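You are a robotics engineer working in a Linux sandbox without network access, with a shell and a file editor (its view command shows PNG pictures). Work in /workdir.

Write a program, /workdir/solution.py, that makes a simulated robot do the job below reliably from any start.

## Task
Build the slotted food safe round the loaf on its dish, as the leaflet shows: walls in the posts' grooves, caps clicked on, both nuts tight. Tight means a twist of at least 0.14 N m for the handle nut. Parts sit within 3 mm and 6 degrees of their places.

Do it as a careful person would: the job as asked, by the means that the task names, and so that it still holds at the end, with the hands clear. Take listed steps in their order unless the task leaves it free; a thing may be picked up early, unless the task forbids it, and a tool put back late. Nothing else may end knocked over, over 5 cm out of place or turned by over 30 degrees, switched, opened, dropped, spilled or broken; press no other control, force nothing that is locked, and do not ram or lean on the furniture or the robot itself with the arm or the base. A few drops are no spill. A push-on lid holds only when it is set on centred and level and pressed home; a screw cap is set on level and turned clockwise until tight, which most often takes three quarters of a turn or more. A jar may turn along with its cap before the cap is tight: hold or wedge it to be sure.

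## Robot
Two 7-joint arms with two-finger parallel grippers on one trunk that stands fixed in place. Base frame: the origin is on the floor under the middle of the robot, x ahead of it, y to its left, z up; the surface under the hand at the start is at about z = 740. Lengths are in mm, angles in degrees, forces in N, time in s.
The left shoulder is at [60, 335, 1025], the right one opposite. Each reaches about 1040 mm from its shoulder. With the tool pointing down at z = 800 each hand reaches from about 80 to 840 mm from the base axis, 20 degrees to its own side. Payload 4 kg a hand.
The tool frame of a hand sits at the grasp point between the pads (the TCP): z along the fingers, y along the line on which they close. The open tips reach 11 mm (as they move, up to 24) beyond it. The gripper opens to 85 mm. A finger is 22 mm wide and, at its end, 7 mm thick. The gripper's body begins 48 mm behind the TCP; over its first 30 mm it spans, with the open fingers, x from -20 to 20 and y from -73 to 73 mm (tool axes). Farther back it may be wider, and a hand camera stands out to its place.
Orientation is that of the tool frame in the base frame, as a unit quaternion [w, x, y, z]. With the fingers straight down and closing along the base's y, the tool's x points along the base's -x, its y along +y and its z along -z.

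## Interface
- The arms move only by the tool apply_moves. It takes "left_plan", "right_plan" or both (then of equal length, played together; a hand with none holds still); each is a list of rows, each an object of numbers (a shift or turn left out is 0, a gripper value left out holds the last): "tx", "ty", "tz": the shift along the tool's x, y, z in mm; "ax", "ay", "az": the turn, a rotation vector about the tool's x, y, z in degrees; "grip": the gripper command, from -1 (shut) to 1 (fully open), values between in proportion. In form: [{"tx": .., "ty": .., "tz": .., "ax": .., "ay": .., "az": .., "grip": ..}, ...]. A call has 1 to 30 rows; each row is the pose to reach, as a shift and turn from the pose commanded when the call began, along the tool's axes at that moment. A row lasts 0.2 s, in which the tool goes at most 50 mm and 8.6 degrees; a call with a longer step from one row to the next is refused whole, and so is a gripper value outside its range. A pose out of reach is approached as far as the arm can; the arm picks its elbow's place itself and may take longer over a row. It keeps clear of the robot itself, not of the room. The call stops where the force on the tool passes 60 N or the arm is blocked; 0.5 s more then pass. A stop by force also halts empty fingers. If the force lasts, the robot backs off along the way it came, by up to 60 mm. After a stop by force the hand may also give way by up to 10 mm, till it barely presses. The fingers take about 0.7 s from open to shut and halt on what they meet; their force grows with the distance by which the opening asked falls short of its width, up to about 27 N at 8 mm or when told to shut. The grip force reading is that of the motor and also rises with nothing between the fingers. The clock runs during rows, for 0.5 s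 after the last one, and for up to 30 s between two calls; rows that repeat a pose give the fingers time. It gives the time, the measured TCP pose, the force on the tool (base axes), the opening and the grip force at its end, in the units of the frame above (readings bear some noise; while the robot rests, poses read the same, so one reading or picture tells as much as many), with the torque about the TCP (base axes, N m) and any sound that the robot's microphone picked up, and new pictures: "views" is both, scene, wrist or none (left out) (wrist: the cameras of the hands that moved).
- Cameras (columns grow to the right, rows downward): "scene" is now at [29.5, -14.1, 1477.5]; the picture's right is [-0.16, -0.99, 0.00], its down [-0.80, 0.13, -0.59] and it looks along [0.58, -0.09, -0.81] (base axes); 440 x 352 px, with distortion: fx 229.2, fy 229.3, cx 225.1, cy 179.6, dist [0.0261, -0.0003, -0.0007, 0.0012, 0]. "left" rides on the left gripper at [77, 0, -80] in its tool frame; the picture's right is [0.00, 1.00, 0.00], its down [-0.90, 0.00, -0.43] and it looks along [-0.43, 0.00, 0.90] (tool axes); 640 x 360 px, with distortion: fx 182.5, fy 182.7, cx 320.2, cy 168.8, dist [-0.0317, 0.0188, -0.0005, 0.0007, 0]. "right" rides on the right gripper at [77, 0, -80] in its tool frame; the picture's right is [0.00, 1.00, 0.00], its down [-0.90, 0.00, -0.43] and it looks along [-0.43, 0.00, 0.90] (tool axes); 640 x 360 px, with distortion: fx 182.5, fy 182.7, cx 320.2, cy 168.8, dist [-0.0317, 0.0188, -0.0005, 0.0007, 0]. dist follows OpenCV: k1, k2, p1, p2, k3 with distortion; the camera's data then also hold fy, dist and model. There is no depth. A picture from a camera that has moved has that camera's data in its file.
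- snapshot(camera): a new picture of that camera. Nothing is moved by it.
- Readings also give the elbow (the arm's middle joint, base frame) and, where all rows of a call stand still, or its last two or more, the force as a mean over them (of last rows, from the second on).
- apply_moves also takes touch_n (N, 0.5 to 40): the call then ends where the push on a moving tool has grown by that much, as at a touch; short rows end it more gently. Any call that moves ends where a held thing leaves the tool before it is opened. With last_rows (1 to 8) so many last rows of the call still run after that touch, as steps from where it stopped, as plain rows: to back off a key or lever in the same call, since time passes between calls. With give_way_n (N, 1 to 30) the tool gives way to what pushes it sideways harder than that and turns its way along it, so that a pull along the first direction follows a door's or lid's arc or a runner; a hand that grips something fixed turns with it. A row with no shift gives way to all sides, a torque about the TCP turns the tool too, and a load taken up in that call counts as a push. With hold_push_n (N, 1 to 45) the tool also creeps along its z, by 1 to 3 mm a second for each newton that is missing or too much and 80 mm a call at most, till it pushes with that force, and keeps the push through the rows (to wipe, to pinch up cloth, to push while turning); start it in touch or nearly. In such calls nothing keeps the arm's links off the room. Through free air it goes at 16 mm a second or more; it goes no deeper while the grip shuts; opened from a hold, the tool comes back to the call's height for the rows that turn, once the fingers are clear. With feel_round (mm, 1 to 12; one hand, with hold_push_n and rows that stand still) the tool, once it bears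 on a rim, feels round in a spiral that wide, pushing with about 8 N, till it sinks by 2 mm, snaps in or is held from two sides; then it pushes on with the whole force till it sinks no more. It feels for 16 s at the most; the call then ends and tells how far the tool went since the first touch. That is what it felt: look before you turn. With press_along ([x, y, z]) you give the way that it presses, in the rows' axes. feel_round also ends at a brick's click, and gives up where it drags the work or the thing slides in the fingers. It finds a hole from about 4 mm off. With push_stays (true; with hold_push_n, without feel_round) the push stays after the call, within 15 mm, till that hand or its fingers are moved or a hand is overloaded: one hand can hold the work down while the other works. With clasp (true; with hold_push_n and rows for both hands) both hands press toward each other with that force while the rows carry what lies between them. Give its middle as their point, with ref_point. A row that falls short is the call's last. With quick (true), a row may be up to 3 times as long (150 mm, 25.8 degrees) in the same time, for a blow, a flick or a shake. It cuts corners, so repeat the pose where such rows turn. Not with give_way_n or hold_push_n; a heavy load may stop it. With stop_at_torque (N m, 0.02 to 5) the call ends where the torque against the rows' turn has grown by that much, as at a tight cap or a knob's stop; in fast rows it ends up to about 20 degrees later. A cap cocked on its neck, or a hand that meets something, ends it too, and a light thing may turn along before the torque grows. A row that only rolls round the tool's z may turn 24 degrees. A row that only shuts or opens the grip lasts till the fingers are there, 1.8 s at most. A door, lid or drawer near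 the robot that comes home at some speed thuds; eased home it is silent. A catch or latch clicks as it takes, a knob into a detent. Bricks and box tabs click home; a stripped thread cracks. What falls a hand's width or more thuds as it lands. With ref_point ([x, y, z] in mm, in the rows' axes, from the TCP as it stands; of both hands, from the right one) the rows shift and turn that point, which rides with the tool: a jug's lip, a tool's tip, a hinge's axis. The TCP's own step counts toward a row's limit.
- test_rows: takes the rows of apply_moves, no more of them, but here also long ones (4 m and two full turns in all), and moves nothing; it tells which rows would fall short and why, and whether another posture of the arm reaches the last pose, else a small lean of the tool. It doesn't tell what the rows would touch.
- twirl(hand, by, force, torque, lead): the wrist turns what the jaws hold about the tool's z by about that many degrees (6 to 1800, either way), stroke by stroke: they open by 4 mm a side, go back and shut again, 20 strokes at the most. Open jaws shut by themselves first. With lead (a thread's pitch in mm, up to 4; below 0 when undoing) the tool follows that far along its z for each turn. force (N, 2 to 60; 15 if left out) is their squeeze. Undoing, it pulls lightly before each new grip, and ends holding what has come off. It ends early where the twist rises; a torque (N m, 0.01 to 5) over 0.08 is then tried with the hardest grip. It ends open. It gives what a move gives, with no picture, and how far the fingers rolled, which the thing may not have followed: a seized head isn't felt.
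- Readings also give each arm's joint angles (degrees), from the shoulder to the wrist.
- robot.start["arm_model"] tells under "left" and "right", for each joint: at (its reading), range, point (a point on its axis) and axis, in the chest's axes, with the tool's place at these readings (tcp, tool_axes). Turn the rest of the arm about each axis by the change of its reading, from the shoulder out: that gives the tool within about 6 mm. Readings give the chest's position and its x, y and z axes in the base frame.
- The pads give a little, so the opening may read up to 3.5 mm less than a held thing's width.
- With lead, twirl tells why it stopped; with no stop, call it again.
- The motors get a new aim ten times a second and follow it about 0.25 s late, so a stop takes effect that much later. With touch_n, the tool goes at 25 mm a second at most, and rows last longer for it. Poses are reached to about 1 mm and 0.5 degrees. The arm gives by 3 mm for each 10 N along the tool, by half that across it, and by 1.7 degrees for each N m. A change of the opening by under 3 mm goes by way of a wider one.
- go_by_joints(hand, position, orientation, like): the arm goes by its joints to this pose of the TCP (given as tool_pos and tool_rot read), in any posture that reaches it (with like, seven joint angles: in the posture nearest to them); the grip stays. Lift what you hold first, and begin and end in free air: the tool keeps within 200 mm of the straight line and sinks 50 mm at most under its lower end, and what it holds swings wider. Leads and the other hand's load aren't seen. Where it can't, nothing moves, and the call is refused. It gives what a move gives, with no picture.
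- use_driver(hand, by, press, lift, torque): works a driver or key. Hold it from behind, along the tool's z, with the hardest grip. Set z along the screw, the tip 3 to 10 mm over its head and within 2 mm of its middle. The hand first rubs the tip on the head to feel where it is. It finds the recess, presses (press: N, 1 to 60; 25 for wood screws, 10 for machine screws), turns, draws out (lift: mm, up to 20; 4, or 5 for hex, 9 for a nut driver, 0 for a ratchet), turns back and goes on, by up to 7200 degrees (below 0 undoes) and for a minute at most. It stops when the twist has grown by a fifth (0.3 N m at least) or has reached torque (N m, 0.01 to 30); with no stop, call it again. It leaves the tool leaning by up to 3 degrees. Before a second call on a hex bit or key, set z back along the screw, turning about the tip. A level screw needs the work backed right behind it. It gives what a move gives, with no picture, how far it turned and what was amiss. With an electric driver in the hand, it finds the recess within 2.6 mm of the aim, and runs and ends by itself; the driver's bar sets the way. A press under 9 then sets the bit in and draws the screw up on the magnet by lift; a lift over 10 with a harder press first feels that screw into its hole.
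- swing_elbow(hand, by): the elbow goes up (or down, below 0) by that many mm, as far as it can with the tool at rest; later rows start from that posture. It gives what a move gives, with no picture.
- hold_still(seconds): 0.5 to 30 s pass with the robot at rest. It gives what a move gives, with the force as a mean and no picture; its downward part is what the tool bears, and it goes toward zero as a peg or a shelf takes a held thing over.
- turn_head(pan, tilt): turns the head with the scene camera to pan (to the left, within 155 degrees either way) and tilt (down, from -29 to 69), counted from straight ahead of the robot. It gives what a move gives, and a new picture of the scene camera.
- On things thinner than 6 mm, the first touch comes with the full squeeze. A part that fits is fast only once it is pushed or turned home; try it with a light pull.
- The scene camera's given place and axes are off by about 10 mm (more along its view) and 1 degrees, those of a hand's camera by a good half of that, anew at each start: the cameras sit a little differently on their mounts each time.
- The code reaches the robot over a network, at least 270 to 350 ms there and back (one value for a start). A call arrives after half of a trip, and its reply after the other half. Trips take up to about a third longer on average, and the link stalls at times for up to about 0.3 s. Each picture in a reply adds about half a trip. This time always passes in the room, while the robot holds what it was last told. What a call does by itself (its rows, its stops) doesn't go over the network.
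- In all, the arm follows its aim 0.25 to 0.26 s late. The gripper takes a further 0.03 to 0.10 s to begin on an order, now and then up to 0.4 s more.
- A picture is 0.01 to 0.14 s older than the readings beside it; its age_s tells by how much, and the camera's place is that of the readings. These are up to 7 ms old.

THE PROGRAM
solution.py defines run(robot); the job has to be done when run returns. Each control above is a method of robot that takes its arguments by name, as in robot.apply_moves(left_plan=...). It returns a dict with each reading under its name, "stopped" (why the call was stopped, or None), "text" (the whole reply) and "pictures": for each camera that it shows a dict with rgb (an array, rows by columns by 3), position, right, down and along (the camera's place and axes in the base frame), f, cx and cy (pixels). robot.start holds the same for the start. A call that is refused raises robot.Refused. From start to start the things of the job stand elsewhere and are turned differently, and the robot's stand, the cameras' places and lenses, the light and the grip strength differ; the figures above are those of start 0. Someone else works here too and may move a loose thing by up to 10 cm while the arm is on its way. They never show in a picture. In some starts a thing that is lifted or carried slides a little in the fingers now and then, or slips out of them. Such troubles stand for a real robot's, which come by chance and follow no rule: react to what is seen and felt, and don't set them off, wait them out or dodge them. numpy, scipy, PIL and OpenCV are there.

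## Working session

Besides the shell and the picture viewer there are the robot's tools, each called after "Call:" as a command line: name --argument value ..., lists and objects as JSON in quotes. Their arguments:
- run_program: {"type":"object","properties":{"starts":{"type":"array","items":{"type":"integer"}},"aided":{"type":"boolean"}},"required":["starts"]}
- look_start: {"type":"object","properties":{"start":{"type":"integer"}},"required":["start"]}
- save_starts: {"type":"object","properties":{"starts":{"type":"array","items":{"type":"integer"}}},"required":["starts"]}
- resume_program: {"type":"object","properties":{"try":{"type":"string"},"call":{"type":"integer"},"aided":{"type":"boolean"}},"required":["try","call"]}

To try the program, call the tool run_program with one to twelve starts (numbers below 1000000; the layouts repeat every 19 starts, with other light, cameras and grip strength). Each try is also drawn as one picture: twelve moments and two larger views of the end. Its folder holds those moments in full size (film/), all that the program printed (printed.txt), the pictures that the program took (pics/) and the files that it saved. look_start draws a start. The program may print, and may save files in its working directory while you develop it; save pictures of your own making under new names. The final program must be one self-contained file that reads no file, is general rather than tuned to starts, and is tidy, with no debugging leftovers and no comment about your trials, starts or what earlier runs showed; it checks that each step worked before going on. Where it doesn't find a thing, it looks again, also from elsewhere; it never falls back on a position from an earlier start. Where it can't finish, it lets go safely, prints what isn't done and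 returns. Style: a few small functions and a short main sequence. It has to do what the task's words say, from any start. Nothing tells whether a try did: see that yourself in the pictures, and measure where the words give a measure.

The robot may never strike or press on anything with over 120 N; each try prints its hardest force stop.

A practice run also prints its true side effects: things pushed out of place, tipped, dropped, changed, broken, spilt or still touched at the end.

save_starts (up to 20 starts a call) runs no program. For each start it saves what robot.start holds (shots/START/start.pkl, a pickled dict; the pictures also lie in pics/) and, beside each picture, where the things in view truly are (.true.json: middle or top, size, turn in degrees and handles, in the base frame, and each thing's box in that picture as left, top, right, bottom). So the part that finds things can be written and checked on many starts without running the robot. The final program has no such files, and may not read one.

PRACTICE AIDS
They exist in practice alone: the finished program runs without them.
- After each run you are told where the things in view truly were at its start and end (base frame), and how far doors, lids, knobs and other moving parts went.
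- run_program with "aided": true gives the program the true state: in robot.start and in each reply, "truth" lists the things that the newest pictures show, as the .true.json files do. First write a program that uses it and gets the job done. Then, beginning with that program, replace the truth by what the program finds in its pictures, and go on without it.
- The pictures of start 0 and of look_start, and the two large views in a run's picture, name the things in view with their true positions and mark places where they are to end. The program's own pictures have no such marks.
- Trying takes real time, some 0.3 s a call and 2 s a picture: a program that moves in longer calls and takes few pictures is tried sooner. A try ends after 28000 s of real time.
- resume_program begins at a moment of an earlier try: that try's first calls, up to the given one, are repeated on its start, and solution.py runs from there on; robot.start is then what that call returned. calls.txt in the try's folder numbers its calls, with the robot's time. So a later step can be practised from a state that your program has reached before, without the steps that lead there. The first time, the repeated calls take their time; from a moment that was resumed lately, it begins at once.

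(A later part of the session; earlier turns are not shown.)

View /workdir/v/a.png

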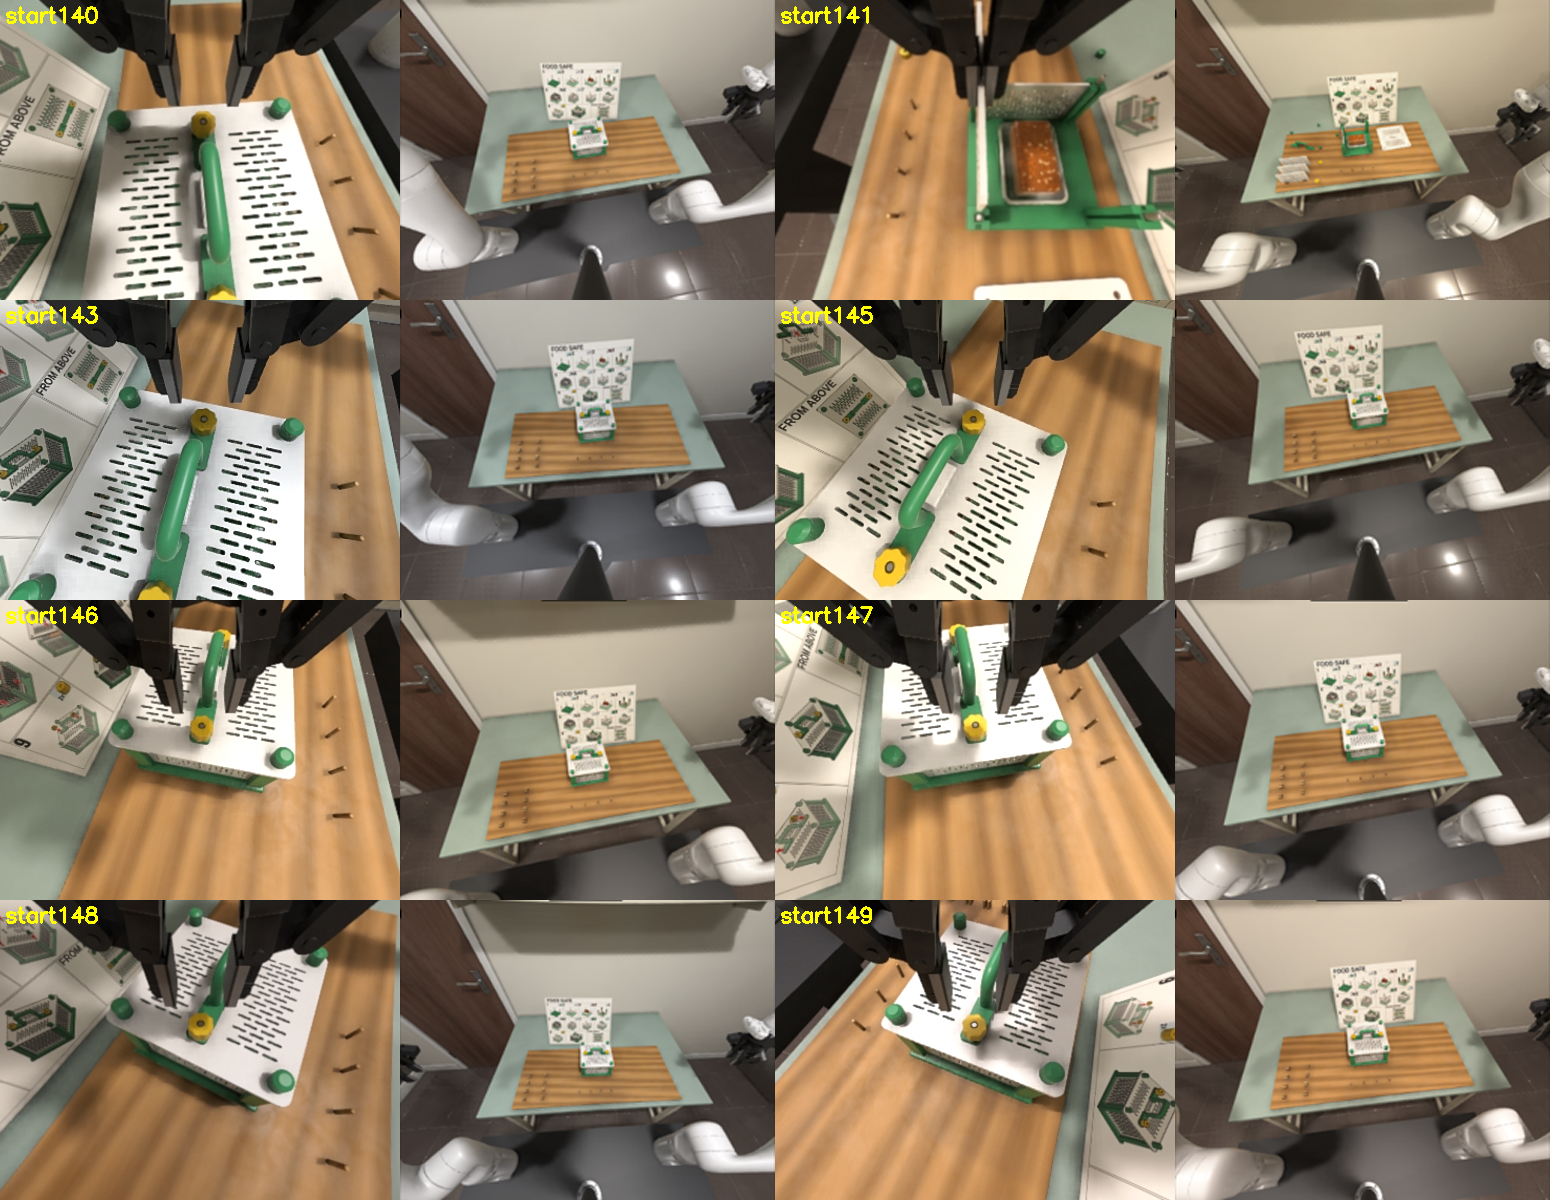

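```bash
cd /workdir && wc -l dev/[a-h]_*.py && cat dev/h_steps.py
```

```text
   96 dev/a_geom.py
  158 dev/b_shapes.py
  362 dev/c_vision.py
  242 dev/e_arm.py
  143 dev/f_cell.py
  184 dev/g_plan.py
  404 dev/h_steps.py
 1589 total


# ---------------------------------------------------------------- taking and putting

def sight(cell, move):
    """Looks at a part from close by and takes note of how it lies. Gives the pictures."""
    part, kind = move.part, move.part.kind
    arm, opening = move.arm or cell.handiest(part.at[:3, 3]), move.grip.gape if move.arm else 40
    hover = raised(move.start @ move.grip.tool, 45) if move.arm else pointing_down((0, 0, 0))
    if not move.arm or part.fallen and not kind.tumbles:
        hover[:3, 3] = *kind.middle(part.at)[:2], part.top + 60
    stops = arm.lookouts(hover, opening)
    first = 1 if kind in (POST, WALL) and not part.fallen else 2
    stops, shots = stops[:first][::-1] + stops[first:3], []
    for T in stops:
        shots.append(arm.look_from(T, opening))
        if len(shots) >= min(first, len(stops)):
            spread = np.minimum(4 if part.fallen else kind.loose, (3, 3, 3 if len(shots) > 1 else 0.3, 4, 4, 10))
            found = fit_tumbled(shots, kind, part.at) if kind.tumbles else refit(shots, kind, part.at, spread)
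            if found.share > 0.6 or found.share < 0.15:
                break
    if found.share < 0.42:
        cell.lose(part, part.at[:3, 3])
        raise Trouble(f'the {kind.name} is not where it was seen')
    part.at = cell.settled(kind, found.at)
    return shots


def reach_in(arm, goal):
    poses = line(arm.aim, withdrawn(goal, 25), 5)
    arm.follow(poses + line(poses[-1], goal, 5) + [goal], touch_n=6)
    if (arm.tool - goal)[2, 3] > 2.5:
        raise Trouble('the fingers met something')
    return goal


def straddle(arm, goal):
    """Lifts a flat part that is almost as wide as the fingers open: one comes down beside it and pushes it along while the other sinks.
    Gives the goal as it has risen with the part."""
    side, toe = goal[:3, 1], carry(goal, (0, 42.7, tip(85)))

    def tool(aside, height, tilt):
        return withdrawn(moved(turned(goal, np.cross(UP, side) * tilt, toe), side * aside), height)

    arm.follow(line(arm.aim, tool(4, 8, 5), 5) + line(tool(4, 8, 5), tool(4, -3.5, 5), 1.5), touch_n=3)
    level = (arm.aim - tool(4, 0, 5))[2, 3]
    if level > 2.2:
        raise Trouble('the fingers met something')
    sweep = [tool(aside, level, tilt) for aside, tilt in zip(range(3, -6, -1), (5, 5, 5, 5, 5, 3.5, 2, 1, 0))]
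    arm.follow(sweep + [tool(-5, level - 2.5, 0)], touch_n=20)
    arm.jaws(81)
    hold = inv(arm.tool) @ goal
    arm.go(raised(arm.aim, 12), 3)
    return arm.tool @ hold


def grasp(move, goal):
    """Shuts the fingers on the part, which the tool would hold as planned if it were at the goal."""
    arm, part, grip = move.arm, move.part, move.grip
    arm.jaws(max(grip.width - (4 if part.kind is LOAF else 21), 0))
    if abs(arm.opening - grip.width + 0.5) > (10 if part.kind.tumbles and not move.final else 3) or arm.opening < 1:
        raise Trouble(f'the fingers missed the {part.kind.name}')
    arm.held, arm.width, arm.clicked = part, arm.opening, False
    arm.in_hand = moved(inv(grip.tool), (inv(arm.tool) @ goal)[:3, 3] * (1, 0, 1))


def draw_out(arm, height):
    """Lifts the held part, unless it is wedged and would take something along. Tells whether it did."""
    arm.follow([raised(arm.aim, 5)] * 3)
    free = arm.read('force')[2] > -3.5
    arm.go(raised(arm.aim, height - 5 if free else -5), 14)
    return free


def take(cell, move):
    arm, goal = move.arm, move.start @ move.grip.tool
    cell.spoilt.append(goal)
    arm.travel(withdrawn(goal, 45), move.grip.gape)
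    arm.settle()
    grasp(move, (straddle if move.grip.width > 80 else reach_in)(arm, goal))
    if not draw_out(arm, 40):
        raise Trouble(f'the {move.part.kind.name} is wedged')
    cell.spoilt.pop()


def hand_over(move):
    """Passes the held part to the other hand. Gives that hand's move."""
    giver, taker, gape = move.arm, move.onward.arm, move.onward.grip.gape + 12
    giver.travel(move.goal @ inv(giver.in_hand))
    goal = giver.tool @ giver.in_hand @ move.onward.grip.tool
    if not taker.proceed(withdrawn(goal, 100), gape):
        raise Trouble('the hands do not meet')
    taker.settle()
    try:
        grasp(move.onward, reach_in(taker, goal))
        giver.held = None
    finally:
        (giver if taker.held else taker).back_off(100, move.grip.gape if taker.held else gape)
    return move.onward


def lower(arm, goal, entry=0, touch=6):
    """Lowers the hand toward the goal till it touches. Tells how far above the goal that is."""
    height, heights = (arm.aim - goal)[2, 3], []
    while height > -9:
        height -= 2 if height < 9 or abs(height - entry - 2) < 8 else 5
        heights.append(height)
    arm.follow([raised(goal, height) for height in heights], touch_n=touch)
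    return (arm.tool - goal)[2, 3]


TAPS = [(0, 0, 0), (0, 1.3, 0), (0, -1.3, 0), (1.2, 0.6, 0.5), (-1.2, -0.6, 0.5), (1.2, -0.6, -0.5), (-1.2, 0.6, -0.5),
        (0, 2.5, 0), (0, -2.5, 0), (2.3, 0, 0), (-2.3, 0, 0)]


def tap_in(arm, goal, entry):
    """Taps a long part on its way in, a little aside each time, till it enters; pushed, it would swing in the fingers."""
    top, inside = entry + 6, max(entry - (11 if arm.held.kind is WALL else 4), 1.5)
    for x, y, yaw in TAPS:
        aside = goal @ arm.in_hand @ flat((x, y, 0), yaw) @ inv(arm.in_hand)
        over = [raised(T, top - (T - goal)[2, 3]) for T in (arm.aim, aside)]
        arm.follow(over + line(over[1], raised(aside, inside - 2.5), 0.75), touch_n=2.5)
        height = (arm.tool - goal)[2, 3]
        if height < inside:
            return lower(arm, aside)
        top = height + 2.5
    return height


def feel_in(arm, goal, entry):
    """Lowers a small part, and feels round for the way in where it sticks."""
    height = lower(arm, goal, entry)
    if height > entry / 2 + 0.5:
        arm.rows([np.eye(4)] * 3, hold_push_n=10, feel_round=3, press_along=(-arm.aim[2, :3]).tolist())
        height = lower(arm, moved(goal, (*(arm.aim - goal)[:2, 3], 0)))
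    return height


def seat(arm, goal, entry):
    """Brings the held part down into its place. Tells how far it stays above it."""
    kind = arm.held.kind
    height = (lower if kind is LOAF else feel_in if kind in (POST, CAP, NUT) else tap_in)(arm, goal, entry)
    if 2.5 < height < min(entry - 6, entry * 0.8):
        height = lower(arm, moved(goal, (*(arm.aim - goal)[:2, 3], 0)), touch=12)
    return height - 1.5 * (kind is CAP)


def release(arm, at, opening):
    arm.held.at, arm.held = at, None
    arm.back_off(45, opening)


def set_down(move, at):
    """Sets the held part down by touch alone, into its stand if it has one."""
    arm, stand = move.arm, STANDS.get(move.part.kind.name)
    goal, entry = at @ inv(arm.in_hand), stand.size[2] if stand else 10
    arm.travel(raised(goal, entry + 20))
    arm.settle()
    arm.go(raised(goal, entry + 10), 5, touch_n=3)
    height = (seat if stand else lower)(arm, goal, entry)
    release(arm, raised(at, max(height - 1, 0)), move.grip.gape)


def aim(cell, arm, place, height, doubt=False):
    """Looks at the held part and at the safe, and stops so high over the place. Gives the tool's pose for the part to sit there.
    Unless the part is in doubt, it takes a much better fit to believe that it has slid far."""
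    arm.settle()
    shot, kind = arm.look(), arm.held.kind
    spread = 2, 0, 3 if kind is WALL else 1.5, 3 if kind is HANDLE else 0, 3, 0
    near, far = fit([shot], kind, arm.held.at, spread, CLOSE, shot.tool), refit([shot], kind, arm.held.at, spread, frame=shot.tool)
    found = far if far.share > near.share + (0.05 if doubt else 0.25) else near
    if found.share > 0.45:
        arm.in_hand = inv(shot.tool) @ found.at
    elif found.share < 0.2 and found.shown > 10:
        raise Trouble(f'the {kind.name} has slid in the fingers')
    if not cell.track([shot]):
        raise Trouble('the safe is not where it was seen')
    goal = cell.base @ place @ inv(arm.in_hand)
    if arm.follow(line(arm.aim, raised(goal, height + 4), 5) + [raised(goal, height)] * 2, touch_n=3):
        arm.go(raised(arm.aim, 8))
    return goal


def click(arm):
    """Presses a cap on, harder and harder. Tells whether it clicked."""
    for push in (14, 20, 28):
        if not arm.clicked:
            arm.go(raised(arm.aim, -12), 2, touch_n=push - max(arm.read('force')[2], 0) * 0.5)
    return arm.clicked


def inspect(cell, part, shots, sure):
    """Checks that a part sits in its place, with more pictures in case of doubt. sure: it was felt to go home."""
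    kind = part.kind
    for last in (False, True):
        cell.track(shots)
        found = fit(shots, kind, part.at, (0.5, 0.5, 2, 0.3, 0.3, 3), CLOSE)
        high = not sure and (found.at - part.at)[2, 3] > (1 if kind is CAP else 2)
        if kind is LOAF or found.share > (0.25 if sure else 0.4) and not high:
            return
        if not last:
            shots = cell.find_safe()
    if high:
        part.at, part.fitted = found.at, False
    else:
        cell.lose(part, part.at[:3, 3])
    raise Trouble(f'the {kind.name} is not in its place')


def put(cell, move):
    """Fits the held part to the safe and lets go of it."""
    arm, part, kind = move.arm, move.part, move.part.kind
    place, entry = inv(cell.base) @ move.goal, ENTRY[kind]
    arm.travel(raised(move.goal @ inv(arm.in_hand), max(entry, ROD_TOP - place[2, 3]) + 17))
    if kind in (DISH, LOAF):
        aim(cell, arm, place, entry + 17)
    enough = entry - 10 if kind is POST else min(entry / 2, 7)      # once on its rod, a post slides home by itself
    for attempt in range(4):
        height = seat(arm, aim(cell, arm, place, entry + 7, attempt > 0), entry)
        if height < enough or not draw_out(arm, entry + 17 - height):
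            break
    else:
        raise Trouble(f'the {kind.name} does not go in')
    sure = click(arm) if kind is CAP else height < 2.5
    part.fitted = True
    release(arm, cell.base @ place, move.grip.gape)
    inspect(cell, part, [arm.look()], sure)


def vacant(cell, kind):
    return [place for place in PLACES[kind] if not any(gap(part.at, cell.base @ place) < 10 for part in cell.fitted(kind))]


def bring(cell, kind):
    """Fits one more part of this kind, or brings it to where it is better taken."""
    if len(cell.loose(kind) + cell.fitted(kind)) < KIT[kind]:
        cell.seek(kind)
    if not cell.loose(kind):
        raise Trouble(f'a {kind.name} is nowhere to be seen')
    move = Planner(cell).next_move(kind, vacant(cell, kind))
    sight(cell, move)
    move = Planner(cell).way(move.part, move.place)
    if not move.arm:
        raise Trouble(f'no hand gets at the {kind.name}')
    take(cell, move)
    try:
        move = hand_over(move) if move.onward else move
        put(cell, move) if move.final else set_down(move, move.goal)
    finally:
        if move.arm.held:
            set_down(move, move.start)
    if kind is POST and not move.final:
        cell.lose(move.part, move.goal[:3, 3])


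# ---------------------------------------------------------------- setting right and tightening

def centre(cell, loaf):
    """Shifts the loaf till it lies in the middle of both the base and the dish, which has some play on the base."""
    (place,), (dish,) = PLACES[LOAF], cell.fitted(DISH)
    for last in (False, False, True):
        shots, seen = sight(cell, Planner(cell).fitting(loaf, place)), loaf.at
        cell.track(shots)
        loaf.at, dish.at = seen, fit(shots, DISH, dish.at, (2, 2, 0.3, 0, 0, 1), CLOSE).at
        off, askew = max(gap(seen, cell.base), gap(seen, dish.at)), abs(wrap(yaw_of(inv(cell.base) @ seen), 180))
        move = Planner(cell).fitting(loaf, moved(place, (*(inv(cell.base) @ dish.at)[:2, 3] / 2, 0)))
        if last or not move.arm or off < 1.8 and askew < 3:
            break
        take(cell, move)
        set_down(move, move.goal)
    if off > 3 or askew > 6:
        raise Trouble('the loaf does not lie in the middle')


def best_hold(cell, tools, swing=0):
    """The arm and the pose, of these, at which it works with the least strain."""
    return min(itertools.product(cell.arms, tools),
               key=lambda pair: pair[0].strain(pair[1] @ np.array(rolls(-swing, swing))).max() + 0.3 * pair[0].parked)


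def rolls(*angles):
    return [pose(turn=(0, 0, angle)) for angle in angles]


def square(cell, post):
    """Turns a post back that the walls have twisted, by pressing the side of the fingers on one of its outer faces."""
    faces = [flat((0, 0, 0), turn) @ pointing_down((-25, 0, 70 + tip(6)), 180) for turn in (0, 90)]
    arm, tool = best_hold(cell, [post.at @ face for face in faces])
    face = inv(post.at) @ tool
    for last in (False, False, True):
        shot = arm.look_from(raised(post.at @ face, 38), 6)
        cell.track([shot])
        found = fit([shot], POST, post.at, (0.7, 0.7, 0.3, 0, 0, 6), CLOSE)
        askew = abs(wrap(yaw_of(found.at) - yaw_of(post.at)))
        if askew < (4.5 if last else 2.5):
            return
        if last:
            raise Trouble(f'a post stays twisted by {askew:.0f} degrees')
        tool = moved(post.at, (*(found.at - post.at)[:2, 3], 0)) @ face
        arm.settle()
        if not arm.go(tool, 5, touch_n=5):
            arm.follow([tool @ pose((x, 0, 0)) for x in (1.5, 3, 4, 5, 5.7, 5.7)], touch_n=4)
        arm.follow([tool] + line(tool, raised(tool, 38), 15))


SWING, LOBE, TIGHT = 42, 45, 0.21


def roll_of(arm, hold):
    return turn_of(inv(hold) @ arm.aim)[2]


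def strokes(arm, hold, count, rows):
    """So many times: goes back with open fingers, and turns the nut on with a light grip in so many rows. Tells whether it resisted."""
    now = roll_of(arm, hold)
    angles = np.concatenate([np.r_[np.linspace(start, -SWING, 5), np.linspace(-SWING, SWING, rows + 1)] for start in [now] + [SWING] * (count - 1)])
    return arm.rows(rolls(*angles - now), ([30] * 5 + [17] * (rows + 1)) * count, stop_at_torque=0.1)


def wrench(arm, hold):
    """Turns the nut on in small steps with the hardest grip, pressing the safe onto the board. Tells whether it got tight."""
    if roll_of(arm, hold) > 0:
        arm.rows(rolls(0, -LOBE / 2, -LOBE), 30)
    arm.jaws(0)
    arm.rows([pose((0, 0, 4))])
    proofs = 0
    for _ in range(int((SWING - roll_of(arm, hold)) / 4)):
        if proofs < 2:
            arm.rows(rolls(2, 4))
            proofs += arm.read('wrist_torque')[2] >= TIGHT
    arm.follow([arm.aim, raised(arm.aim, (hold - arm.aim)[2, 3])], 30)
    return proofs >= 2


def tighten(cell, nut):
    """Turns a nut down stroke by stroke till it is tight."""
    holds = [cell.base @ pointing_down((*(inv(cell.base) @ nut.at)[:2, 3], ROOF_TOP + 8.5 + tip(20)), yaw) for yaw in (0, 180)]
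    arm, hold = best_hold(cell, holds, SWING)
    place = inv(cell.base) @ hold
    inspect(cell, nut, [arm.look_from(raised(hold, 45), 30)], True)
    hold = cell.base @ place
    arm.settle()
    if arm.follow(line(arm.aim, hold, 5) + [hold], touch_n=6):
        raise Trouble('the fingers met something at the nut')
    tight = any(strokes(arm, hold, *pace) and wrench(arm, hold) for pace in [(3, 4)] * 7 + [(2, 8)] * 12)
    arm.back_off(45, 30)
    nut.at = raised(nut.at, BOARD + ROOF_TOP + 6 - nut.at[2, 3])
    inspect(cell, nut, [arm.look()], False)
    if not tight:
        raise Trouble('a nut does not get tight')


# ---------------------------------------------------------------- the job

def let_go(cell):
    """Empties the hands and lifts them clear."""
    for arm in cell.arms:
        if arm.held:
            lower(arm, raised(arm.aim, BOARD - arm.aim[2, 3]))
            release(arm, arm.tool @ arm.in_hand, arm.opening + 13)
        elif not arm.parked:
            arm.back_off(50, np.clip(arm.opening + 6, 20, 85))


FINISH = {LOAF: centre, POST: square, NUT: tighten}
FINISHED_AFTER = {LOAF: [LOAF], WALL: [POST, LOAF], NUT: [NUT]}


def build(cell, kind):
    """Fits all parts of a kind and does the work that follows. After trouble it makes sure of the safe and goes on."""
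    troubles = []
    for _ in range(3 * KIT[kind] + 12):
        unfinished = [part for what in FINISHED_AFTER.get(kind, []) for part in cell.fitted(what) if not part.finished]
        try:
            if vacant(cell, kind):
                bring(cell, kind)
            elif unfinished:
                FINISH[unfinished[0].kind](cell, unfinished[0])
                unfinished[0].finished = True
            else:
                return
        except Trouble as trouble:
            print(f'Trouble: {trouble}')
            troubles.append(str(trouble))
            let_go(cell)
            if troubles.count(str(trouble)) > 3:
                raise
            cell.find_safe()
            for loaf in cell.fitted(LOAF):
                loaf.finished = False
    raise Trouble(f'too many attempts at the {kind.name}')


def run(robot):
    cell, todo = Cell(robot), list(PLACES)
    try:
        cell.survey()
        while todo:
            build(cell, todo[0])
            todo.pop(0)
    except Trouble as trouble:
        print(f'Not done: {", ".join(kind.name for kind in todo)} ({trouble})')
    for arm in cell.arms:
        arm.park()
```

```bash
cd /workdir && cat dev/c_vision.py
```

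```text
# ---------------------------------------------------------------- pictures

HAND_CAMERA = pose((77, 0, -80), (0, -25.48, 0)) @ pose(turn=(0, 0, 90))


def ramp(value, low, high):
    return np.clip((value - low) / (high - low), 0, 1).astype(np.float32)


def sample(image, uv):
    uv = np.asarray(uv, np.float32)
    return cv2.remap(image, uv[..., 0], uv[..., 1], cv2.INTER_LINEAR, borderMode=cv2.BORDER_REPLICATE)


class Camera:
    """What has been learnt of a camera: how it sits on its mount, and its colour cast."""

    def __init__(self):
        self.mount = np.eye(4)
        self.cast = np.zeros(2)


class Shot:
    def __init__(self, picture, camera):
        self.camera = camera
        self.rgb = picture['rgb'].astype(np.float32)
        u, _, v = np.linalg.svd(np.array([picture['right'], picture['down'], picture['along']], float).T)
        self.given = pose(picture['position'])
        self.given[:3, :3] = u @ v
        self.focal = np.array([picture['f'], picture.get('fy', picture['f'])])
        self.centre = np.array([picture['cx'], picture['cy']])
        self.dist = np.array(picture.get('dist', np.zeros(5)), float)
        self.tool = self.given @ inv(HAND_CAMERA)
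        self.things = []            # what is known to stand about
        self.colours = {}

    @property
    def place(self):
        return self.given @ self.camera.mount

    def project(self, points, place=None):
        q = carry(inv(self.place if place is None else place), points)
        xy = np.clip(q[..., :2] / np.maximum(q[..., 2:], 1.0), -4, 4)
        x, y = xy[..., 0], xy[..., 1]
        k1, k2, p1, p2, k3 = self.dist
        r = x * x + y * y
        g = 1 + r * (k1 + r * (k2 + r * k3))
        bent = np.stack([x * g + 2 * p1 * x * y + p2 * (r + 2 * x * x), y * g + p1 * (r + 2 * y * y) + 2 * p2 * x * y], -1)
        return bent * self.focal + self.centre

    def inside(self, uv, margin=1):
        return ((uv >= margin) & (uv <= np.array(self.rgb.shape[1::-1]) - 1 - margin)).all(-1)

    @cached_property
    def ratios(self):
        log = np.log(cv2.GaussianBlur(self.rgb, (0, 0), 0.6) + 8)
        return log[..., [0, 2]] - log[..., [1]]

    def likeness(self, colour):
        """How much each pixel is of a colour, from 0 to 1."""
        key = colour, *self.camera.cast
        if key not in self.colours:
            self.colours[key] = self.colour_map(colour)
        return self.colours[key]

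    def colour_map(self, colour):
        red, blue = np.moveaxis(self.ratios - self.camera.cast, -1, 0)
        level = self.rgb.max(-1)
        if colour == 'green':
            return ramp(-red - blue, 0.3, 0.75) * ramp(-red, 0.02, 0.2)
        if colour == 'yellow':
            return ramp(-blue - 2 * red, 0.08, 0.3) * (ramp(-blue, 0.3, 0.5) * 0.6 + ramp(-blue, 0.55, 1.1) * 0.4) * ramp(red, -0.15, 0.0)
        if colour == 'dark':
            return 1 - ramp(level, 40, 150)
        if colour == 'brown':
            return ramp(red + 0.6 * blue, 0.04, 0.1) * ramp(red, 0.15, 0.3)
        if colour == 'wood':
            return ramp(red, 0.05, 0.15) * ramp(-blue, 0.2, 0.32)
        pale = ramp(blue, -0.36, -0.15) * ramp(red, -0.35, -0.2) * ramp(level, 40, 110)
        if colour == 'rim':
            return pale * ramp(cv2.morphologyEx(np.log(self.rgb.min(-1) + 20), cv2.MORPH_TOPHAT, np.ones((7, 7))), 0.05, 0.4)
        return pale * (0.3 + 0.7 * np.maximum(ramp(red + blue, -0.135, -0.075), ramp(level, 225, 245)))

    def shows(self, points, kind, T):
        """Which points of a part are not hidden by other things."""
        others = [thing for thing in self.things if thing.kind is not kind or norm((thing.at - T)[:3, 3]) > 15]
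        return ~np.any([np.zeros(len(points), bool)] + [thing.hides(self.place[:3, 3], carry(T, points)) for thing in others], 0)

    def cover(self, parts):
        """The pixels that these parts hide."""
        mask = np.zeros(self.rgb.shape[:2], np.uint8)
        for part in parts:
            for cloud in [np.vstack(part.kind.pieces)] if part.kind.pieces else []:
                points = carry(part.at, cloud)
                points = points[carry(inv(self.place), points)[:, 2] > 30]
                if len(points) > 2:
                    cv2.fillConvexPoly(mask, cv2.convexHull(self.project(points).round().astype(np.int32)), 1)
        return cv2.dilate(mask, np.ones((5, 5)))


# ---------------------------------------------------------------- fitting outlines

def outline(shot, cloud, T):
    """Points (in the part's frame) along the outline of a convex piece, with their pixels and outward normals."""
    q = carry(inv(shot.place) @ T, cloud)
    if q[:, 2].min() < 10:
        return np.zeros((0, 3)), np.zeros((0, 2)), np.zeros((0, 2))
    plane = q[:, :2] / q[:, 2:] * shot.focal
    hull = cv2.convexHull(plane.astype(np.float32), returnPoints=False).ravel()
    hull = np.r_[hull, hull[0]]
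    run = np.r_[0, np.cumsum(np.linalg.norm(np.diff(plane[hull], axis=0), axis=1) + 1e-9)]
    at = np.linspace(0, run[-1], int(np.clip(run[-1] / 2, 12, 300)), endpoint=False) + 0.01
    side = np.clip(np.searchsorted(run, at) - 1, 0, len(hull) - 2)
    share = ((at - run[side]) / (run[side + 1] - run[side]))[:, None]
    a, b = cloud[hull[side]], cloud[hull[side + 1]]
    points = a + (b - a) * share
    uv = shot.project(carry(T, points))
    along = shot.project(carry(T, points + (b - a) * 0.01)) - uv
    normal = np.c_[along[:, 1], -along[:, 0]] / (np.linalg.norm(along, axis=1, keepdims=True) + 1e-12)
    keep = shot.inside(uv, 3)
    return points[keep], uv[keep], normal[keep]


def find_edges(shot, likeness, uv, normal, reach):
    """How far along each normal the part ends, and whether such an edge is there at all.

    Within a short reach, a sharp edge also counts where the same colour goes on behind it."""
    t = np.arange(-reach - 3, reach + 3.01, 0.5)
    line = uv[:, None] + normal[:, None] * t[:, None]
    like, rgb = sample(likeness, line), sample(shot.rgb, line)
    rgb -= 0.6 * rgb.mean(-1, keepdims=True)    # so that the edge of a shadow counts for less
    inner, outer = (like[:, :-12] + like[:, 2:-10]) / 2, (like[:, 10:-2] + like[:, 12:]) / 2
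    slope = cv2.GaussianBlur(np.linalg.norm(rgb[:, 2:] - rgb[:, :-2], axis=2), (5, 1), 1.0)
    before, here, after = slope[:, 4:-6], slope[:, 5:-5], slope[:, 6:-4]
    step = np.maximum(inner - outer, 0.35 * np.minimum(inner, outer) * (here > 3.5) * (reach <= 3))
    merit = step * np.sqrt(here) * (here >= before) * (here > after) * (1 - 0.3 * (t[6:-6] / reach) ** 2)
    k = (np.arange(len(uv)), merit.argmax(1))
    shift = 0.25 * (before[k] - after[k]) / np.minimum(before[k] - 2 * here[k] + after[k], -1e-6)
    return t[6:-6][k[1]] + shift, (merit[k] > 0) & (step[k] > 0.25)


def facing(shot, rings, T):
    """Those of a part's rings, on its top or its underside, that the camera looks at."""
    eye = (inv(T) @ shot.place)[:3, 3]
    return [ring for ring in rings if between(eye - ring[0], UP if ring[0, 2] else -UP) < 65]


def match(shot, kind, T, reach):
    """Outline points of a part that meet an edge in the picture, and how many were looked for."""
    traces = [(*outline(shot, cloud, T), sign, dark) for clouds, sign, dark in
              ((kind.pieces, 1, False), (facing(shot, kind.holes, T), -1, False), (facing(shot, kind.sockets, T), 1, True)) for cloud in clouds]
    points, uv, normal, dark = map(np.concatenate, zip(*[(points, uv, normal * sign, np.full(len(uv), dark)) for points, uv, normal, sign, dark in traces]))
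    seen = shot.shows(points, kind, T) | (kind is PADS)
    offset, good = np.zeros(len(uv)), np.zeros(len(uv), bool)
    for these, colour in ((seen & ~dark, kind.colour), (seen & dark, 'dark')):
        if these.any():
            offset[these], good[these] = find_edges(shot, shot.likeness(colour), uv[these], normal[these], reach)
    return points[good], (uv + normal * offset[:, None])[good], normal[good], int(seen.sum())


def tamed(miss, scale):
    """Misses as they count in a sum of squares: large ones hardly more than small ones."""
    return np.sign(miss) * scale * np.sqrt(np.log1p((miss / scale) ** 2))


@dataclass
class Fit:
    at: np.ndarray
    met: int                        # outline points that lie on an edge of a picture
    shown: int                      # outline points in view

    @property
    def share(self):
        return self.met / max(self.shown, 1)

    @property
    def score(self):
        return self.met - (self.shown - self.met) / 2


CLOSE, MEDIUM, WIDE = (3, 2, 1.5), (8, 5, 3, 2, 1.5), (24, 16, 8, 5, 3, 2, 1.5, 1.5)


def fit(shots, kind, T, spread, reaches=MEDIUM, frame=None, riders=(), camera=None):
    """The pose near T at which a part's outline best meets the pictures' edges, looked for within these reaches in turn.

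    spread tells how far the pose may be off along and about each axis of frame (the part's own, if left out).
    riders are other parts that move with it, each as its kind and its pose in the part's frame.
    With camera, that camera's mount is fitted too, with the help of the open pads in its pictures."""
    frame = T if frame is None else frame
    views = [(shot, what, at) for shot in shots for what, at in [(kind, np.eye(4)), *riders]]
    pads = [(shot, PADS, shot.tool) for shot in shots if camera]
    scale = np.r_[spread, (10, 10, 10, 1, 1, 1) if camera else np.zeros(6), 0.3]
    free = scale > 0
    mount = camera.mount if camera else None

    def unpack(x):
        full = np.zeros(13)
        full[free] = x * scale[free]
        if camera:
            camera.mount = mount @ pose(full[6:9], full[9:12])
        return frame @ pose(full[:3], full[3:6]) @ inv(frame) @ T, full[12]

    def misses(x):
        part, swell = unpack(x)
        return np.concatenate([((shot.project(carry(at if what is PADS else part @ at, points)) - uv) * normal).sum(1)
                               + swell * (what is not PADS) for shot, what, at, points, uv, normal, _ in matches])

    x = np.zeros(free.sum())
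    for reach in reaches:
        part = unpack(x)[0]
        matches = [(shot, what, at, *match(shot, what, at if what is PADS else part @ at, reach))
                   for shot, what, at in views + (pads if reach < 6 else [])]
        trust = min(1.0, np.sqrt(30 * len(matches) / (len(misses(x)) + 1)))
        x = least_squares(lambda y: np.r_[trust * tamed(misses(y), max(reach / 4, 0.4)), 0.5 * y], x, max_nfev=8).x
    return Fit(unpack(x)[0], int((np.abs(misses(x)) < 0.8).sum()), sum(shown for *_, shown in matches))


def refit(shots, kind, T, spread, reaches=MEDIUM, **options):
    """The fit near T or, where that is clearly better, one from a wider search."""
    near = fit(shots, kind, T, spread, reaches, **options)
    wide = near if near.share > 0.7 else fit(shots, kind, T, 4 * np.array(spread), WIDE[1:], **options)
    return wide if wide.share > near.share + 0.12 and wide.met > 1.2 * near.met else near


def hollow(shots, kind, T):
    """From -1 to 1: whether the pictures show a dark hole where the part would show one."""
    depths = []
    for shot in shots:
        for hole in facing(shot, [*kind.holes, *kind.sockets], T):
            middle = hole.mean(0)
            *inner, rim = sample(shot.rgb[..., 1] + 10, shot.project(carry(T, [middle + (hole - middle) * size for size in (0.3, 0.65, 1.6)])))
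            depths.append(np.log(np.median(rim) / np.percentile(inner, 15)))
    return np.clip(np.mean(depths) / 0.35 - 1, -1, 1) if depths else 0


def fit_tumbled(shots, kind, T):
    """The best fit of a small round part near T, whichever way up it lies; on its side, it likely points as it does at T."""
    fits = []
    for tilt in (0, *kind.tumbles):
        for yaw in range(0, 360, 60) if tilt % 180 else [0]:
            frame = flat(kind.middle(fits[0].at if fits else T), yaw)
            start = kind.centred(frame @ pose(turn=(0, tilt, 0)))
            free = (0, 12, 20) if tilt % 180 else (0, 0, 0)
            fits.append(fit(shots, kind, start, (6, 6, 6, *free), MEDIUM if fits else WIDE[1:], frame))

    def merit(found):
        axis = found.at[:3, 2]
        stable = not 0.15 < abs(axis[2]) < 0.9999
        return found.score / max(found.shown, 1) + 0.4 * hollow(shots, kind, found.at) + 0.08 * stable + 0.12 * axis[:2] @ T[:2, 2]
    return max(fits, key=merit)


def quarter_turned(shots, kind, T):
    """Of the four quarter turns of a square part, the one at which its marks lie on dark places."""
    turns, dark = [T @ flat((0, 0, 0), yaw) for yaw in (0, 90, 180, 270)], np.zeros(4)
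    for shot in shots:
        pits = cv2.morphologyEx(np.log(shot.rgb[..., 1] + 20), cv2.MORPH_BLACKHAT, np.ones((9, 9)))
        uv = np.array([shot.project(carry(turn, kind.marks)) for turn in turns])
        if shot.inside(uv).all():
            dark += sample(pits, uv).mean(1)
    return turns[dark.argmax()]


def best_views(shots, kind, T, known, count=5):
    """The nearest pictures in which neither the hand nor a known thing hides the part."""
    corners = carry(T, np.vstack(kind.pieces))[None]

    def worth(shot):
        uv, free = shot.project(corners), cv2.blur(shot.rgb.max(-1), (7, 7)) * (1 - shot.cover(known))
        return (shot.inside(uv, 4) & (sample(free, uv) > 50)).mean() ** 2 / norm((shot.place - T)[:3, 3])
    return sorted(shots, key=worth)[-count:]


# ---------------------------------------------------------------- maps of the table

class Chart:
    """A level grid over the table, onto which pictures are laid."""

    def __init__(self, centre, half, step, level=BOARD):
        self.step, self.level = step, level
        self.xy = np.stack(np.meshgrid(*[c + np.arange(-h, h + step / 2, step) for c, h in zip(centre[:2], half)], indexing='ij'), -1)

    def lay(self, shot, image, z):
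        """The picture's values at height z, and where the picture shows that place."""
        uv = shot.project(np.dstack([self.xy, np.full(self.xy.shape[:2], z)]))
        return sample(image, uv), shot.inside(uv)

    def agreed(self, shots, colour, z, known=()):
        """The share of the pictures that show the colour there, of those in which nothing known hides the place."""
        votes = 0
        for shot in shots:
            like = shot.likeness(colour)
            free = 1 - shot.cover(known)
            both, seen = self.lay(shot, np.dstack([like, np.maximum(like, ramp(shot.rgb.max(-1), 50, 80))]) * free[..., None], z)
            votes = votes + both * seen[..., None]
        return votes[..., 0] / (votes[..., 1] + 0.5)

    def stencil(self, patch, yaw, open_back):
        """Weights that give the mean inside a patch less the mean round it."""
        _, _, length, width, rim = patch
        count = int((np.hypot(length, width) / 2 + 2 * rim) / self.step) + 2
        axis = np.arange(-count, count + 1) * self.step
        local = np.dstack(np.meshgrid(axis, axis, indexing='ij')) @ flat((0, 0, 0), yaw)[:2, :2]
        out = (np.abs(local) - (length / 2, width / 2)).max(-1)
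        inner = ramp(-out, -1, 1)
        outer = ramp(out, 1, 3) * (out < rim + 3) * (local[..., 1] < (width / 2 if open_back else np.inf))
        return inner / inner.sum() - outer / outer.sum()

    def search(self, shots, kind, known):
        """The places that look most like the part, best first, as (score, pose)."""
        layers = [self.agreed(shots, colour, self.level + z, known) for colour, z, *_ in kind.patches]
        best, turn = np.zeros(self.xy.shape[:2], np.float32), np.zeros(self.xy.shape[:2])
        for yaw in np.arange(-120, -60, 2) if kind in (LEAFLET, PLANK) else np.arange(0, 180, min(30, 400 / kind.size[0])):
            score = np.min([cv2.filter2D(layer, -1, self.stencil(patch, yaw, kind is LEAFLET))
                            for layer, patch in zip(layers, kind.patches)], 0)
            turn[score > best], best = yaw, np.maximum(best, score)
        while best.max() > 0.12:
            index = np.unravel_index(best.argmax(), best.shape)
            T = flat((*self.xy[index], self.level), turn[index])
            yield float(best[index]), T
            local = np.abs((self.xy - T[:2, 3]) @ T[:2, :2])
            best[(local < np.multiply(kind.size[:2], 0.9) + 6).all(-1)] = 0


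def rough_base(shots):
    return next(Chart((550, 0), (350, 500), 4).search(shots, BASE, []))[1]


def gauge(shots, base):
    """Learns a hand camera's colour cast from the table and its mount from the base. Gives the base's pose."""
    camera = shots[0].camera
    plate, table = Chart(base[:3, 3], (60, 60), 8), Chart(base[:3, 3], (260, 520), 8)
    for chart, z, colour, within in ((plate, BOARD + PLATE, (-0.66, -0.40), 9), (table, TABLE, (-0.08, -0.09), 0.07)):
        laid = [chart.lay(shot, np.dstack([shot.ratios - colour, shot.rgb.max(-1)]), z) for shot in shots]
        casts = np.concatenate([values[seen & (values[..., 2] > 70), :2] for values, seen in laid])
        camera.cast = np.median(casts[np.abs(casts - camera.cast).max(1) < within], 0)
    return fit(shots, BASE, base, BASE.loose, WIDE, camera=camera).at


def detect(shots, kind, count, chart, known):
    """Fits for up to count parts of a kind, apart from the known ones."""
    start = {LEAFLET: pose((0, -12, -8), (-27, 0, 0)), PLANK: pose((TABLE - BOARD) * UP)}.get(kind, np.eye(4))
    ranked = []
    for score, T in itertools.islice(chart.search(shots, kind, known), count + 2 * (kind in KIT)):
        views = best_views(shots, kind, T, known) if kind in KIT else shots
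        found = fit(views, kind, T @ start, kind.loose)
        found.at = quarter_turned(views, kind, found.at) if kind.marks else found.at
        ranked.append((score + found.share / 2, found))
    return [found for _, found in sorted(ranked, key=lambda pair: -pair[0])[:count]]


def detect_fallen(shots, kind, chart, known):
    """Fits for a part that lies or leans anyhow."""
    look, falls = LYING.get(kind, (kind, [(0, 0, 0)]))
    slants = [(0, 0, 0)] + [sign * np.array(slant) for sign in (-1, 1) for slant in ((25, 0, 0), (0, 20, 0), (55, 0, 0), (0, 45, 0))]
    for _, T in itertools.islice(chart.search(shots, look, known), 0 if kind.tumbles else 2):
        views = best_views(shots, kind, kind.centred(T @ pose(turn=falls[0])), known)
        for fall, slant in itertools.product(falls, slants):
            start = kind.resting(kind.centred(T @ pose(turn=slant) @ pose(turn=fall)), chart.level)
            yield fit(views, kind, start, (15,) * 6, WIDE, flat(kind.middle(start)))
```

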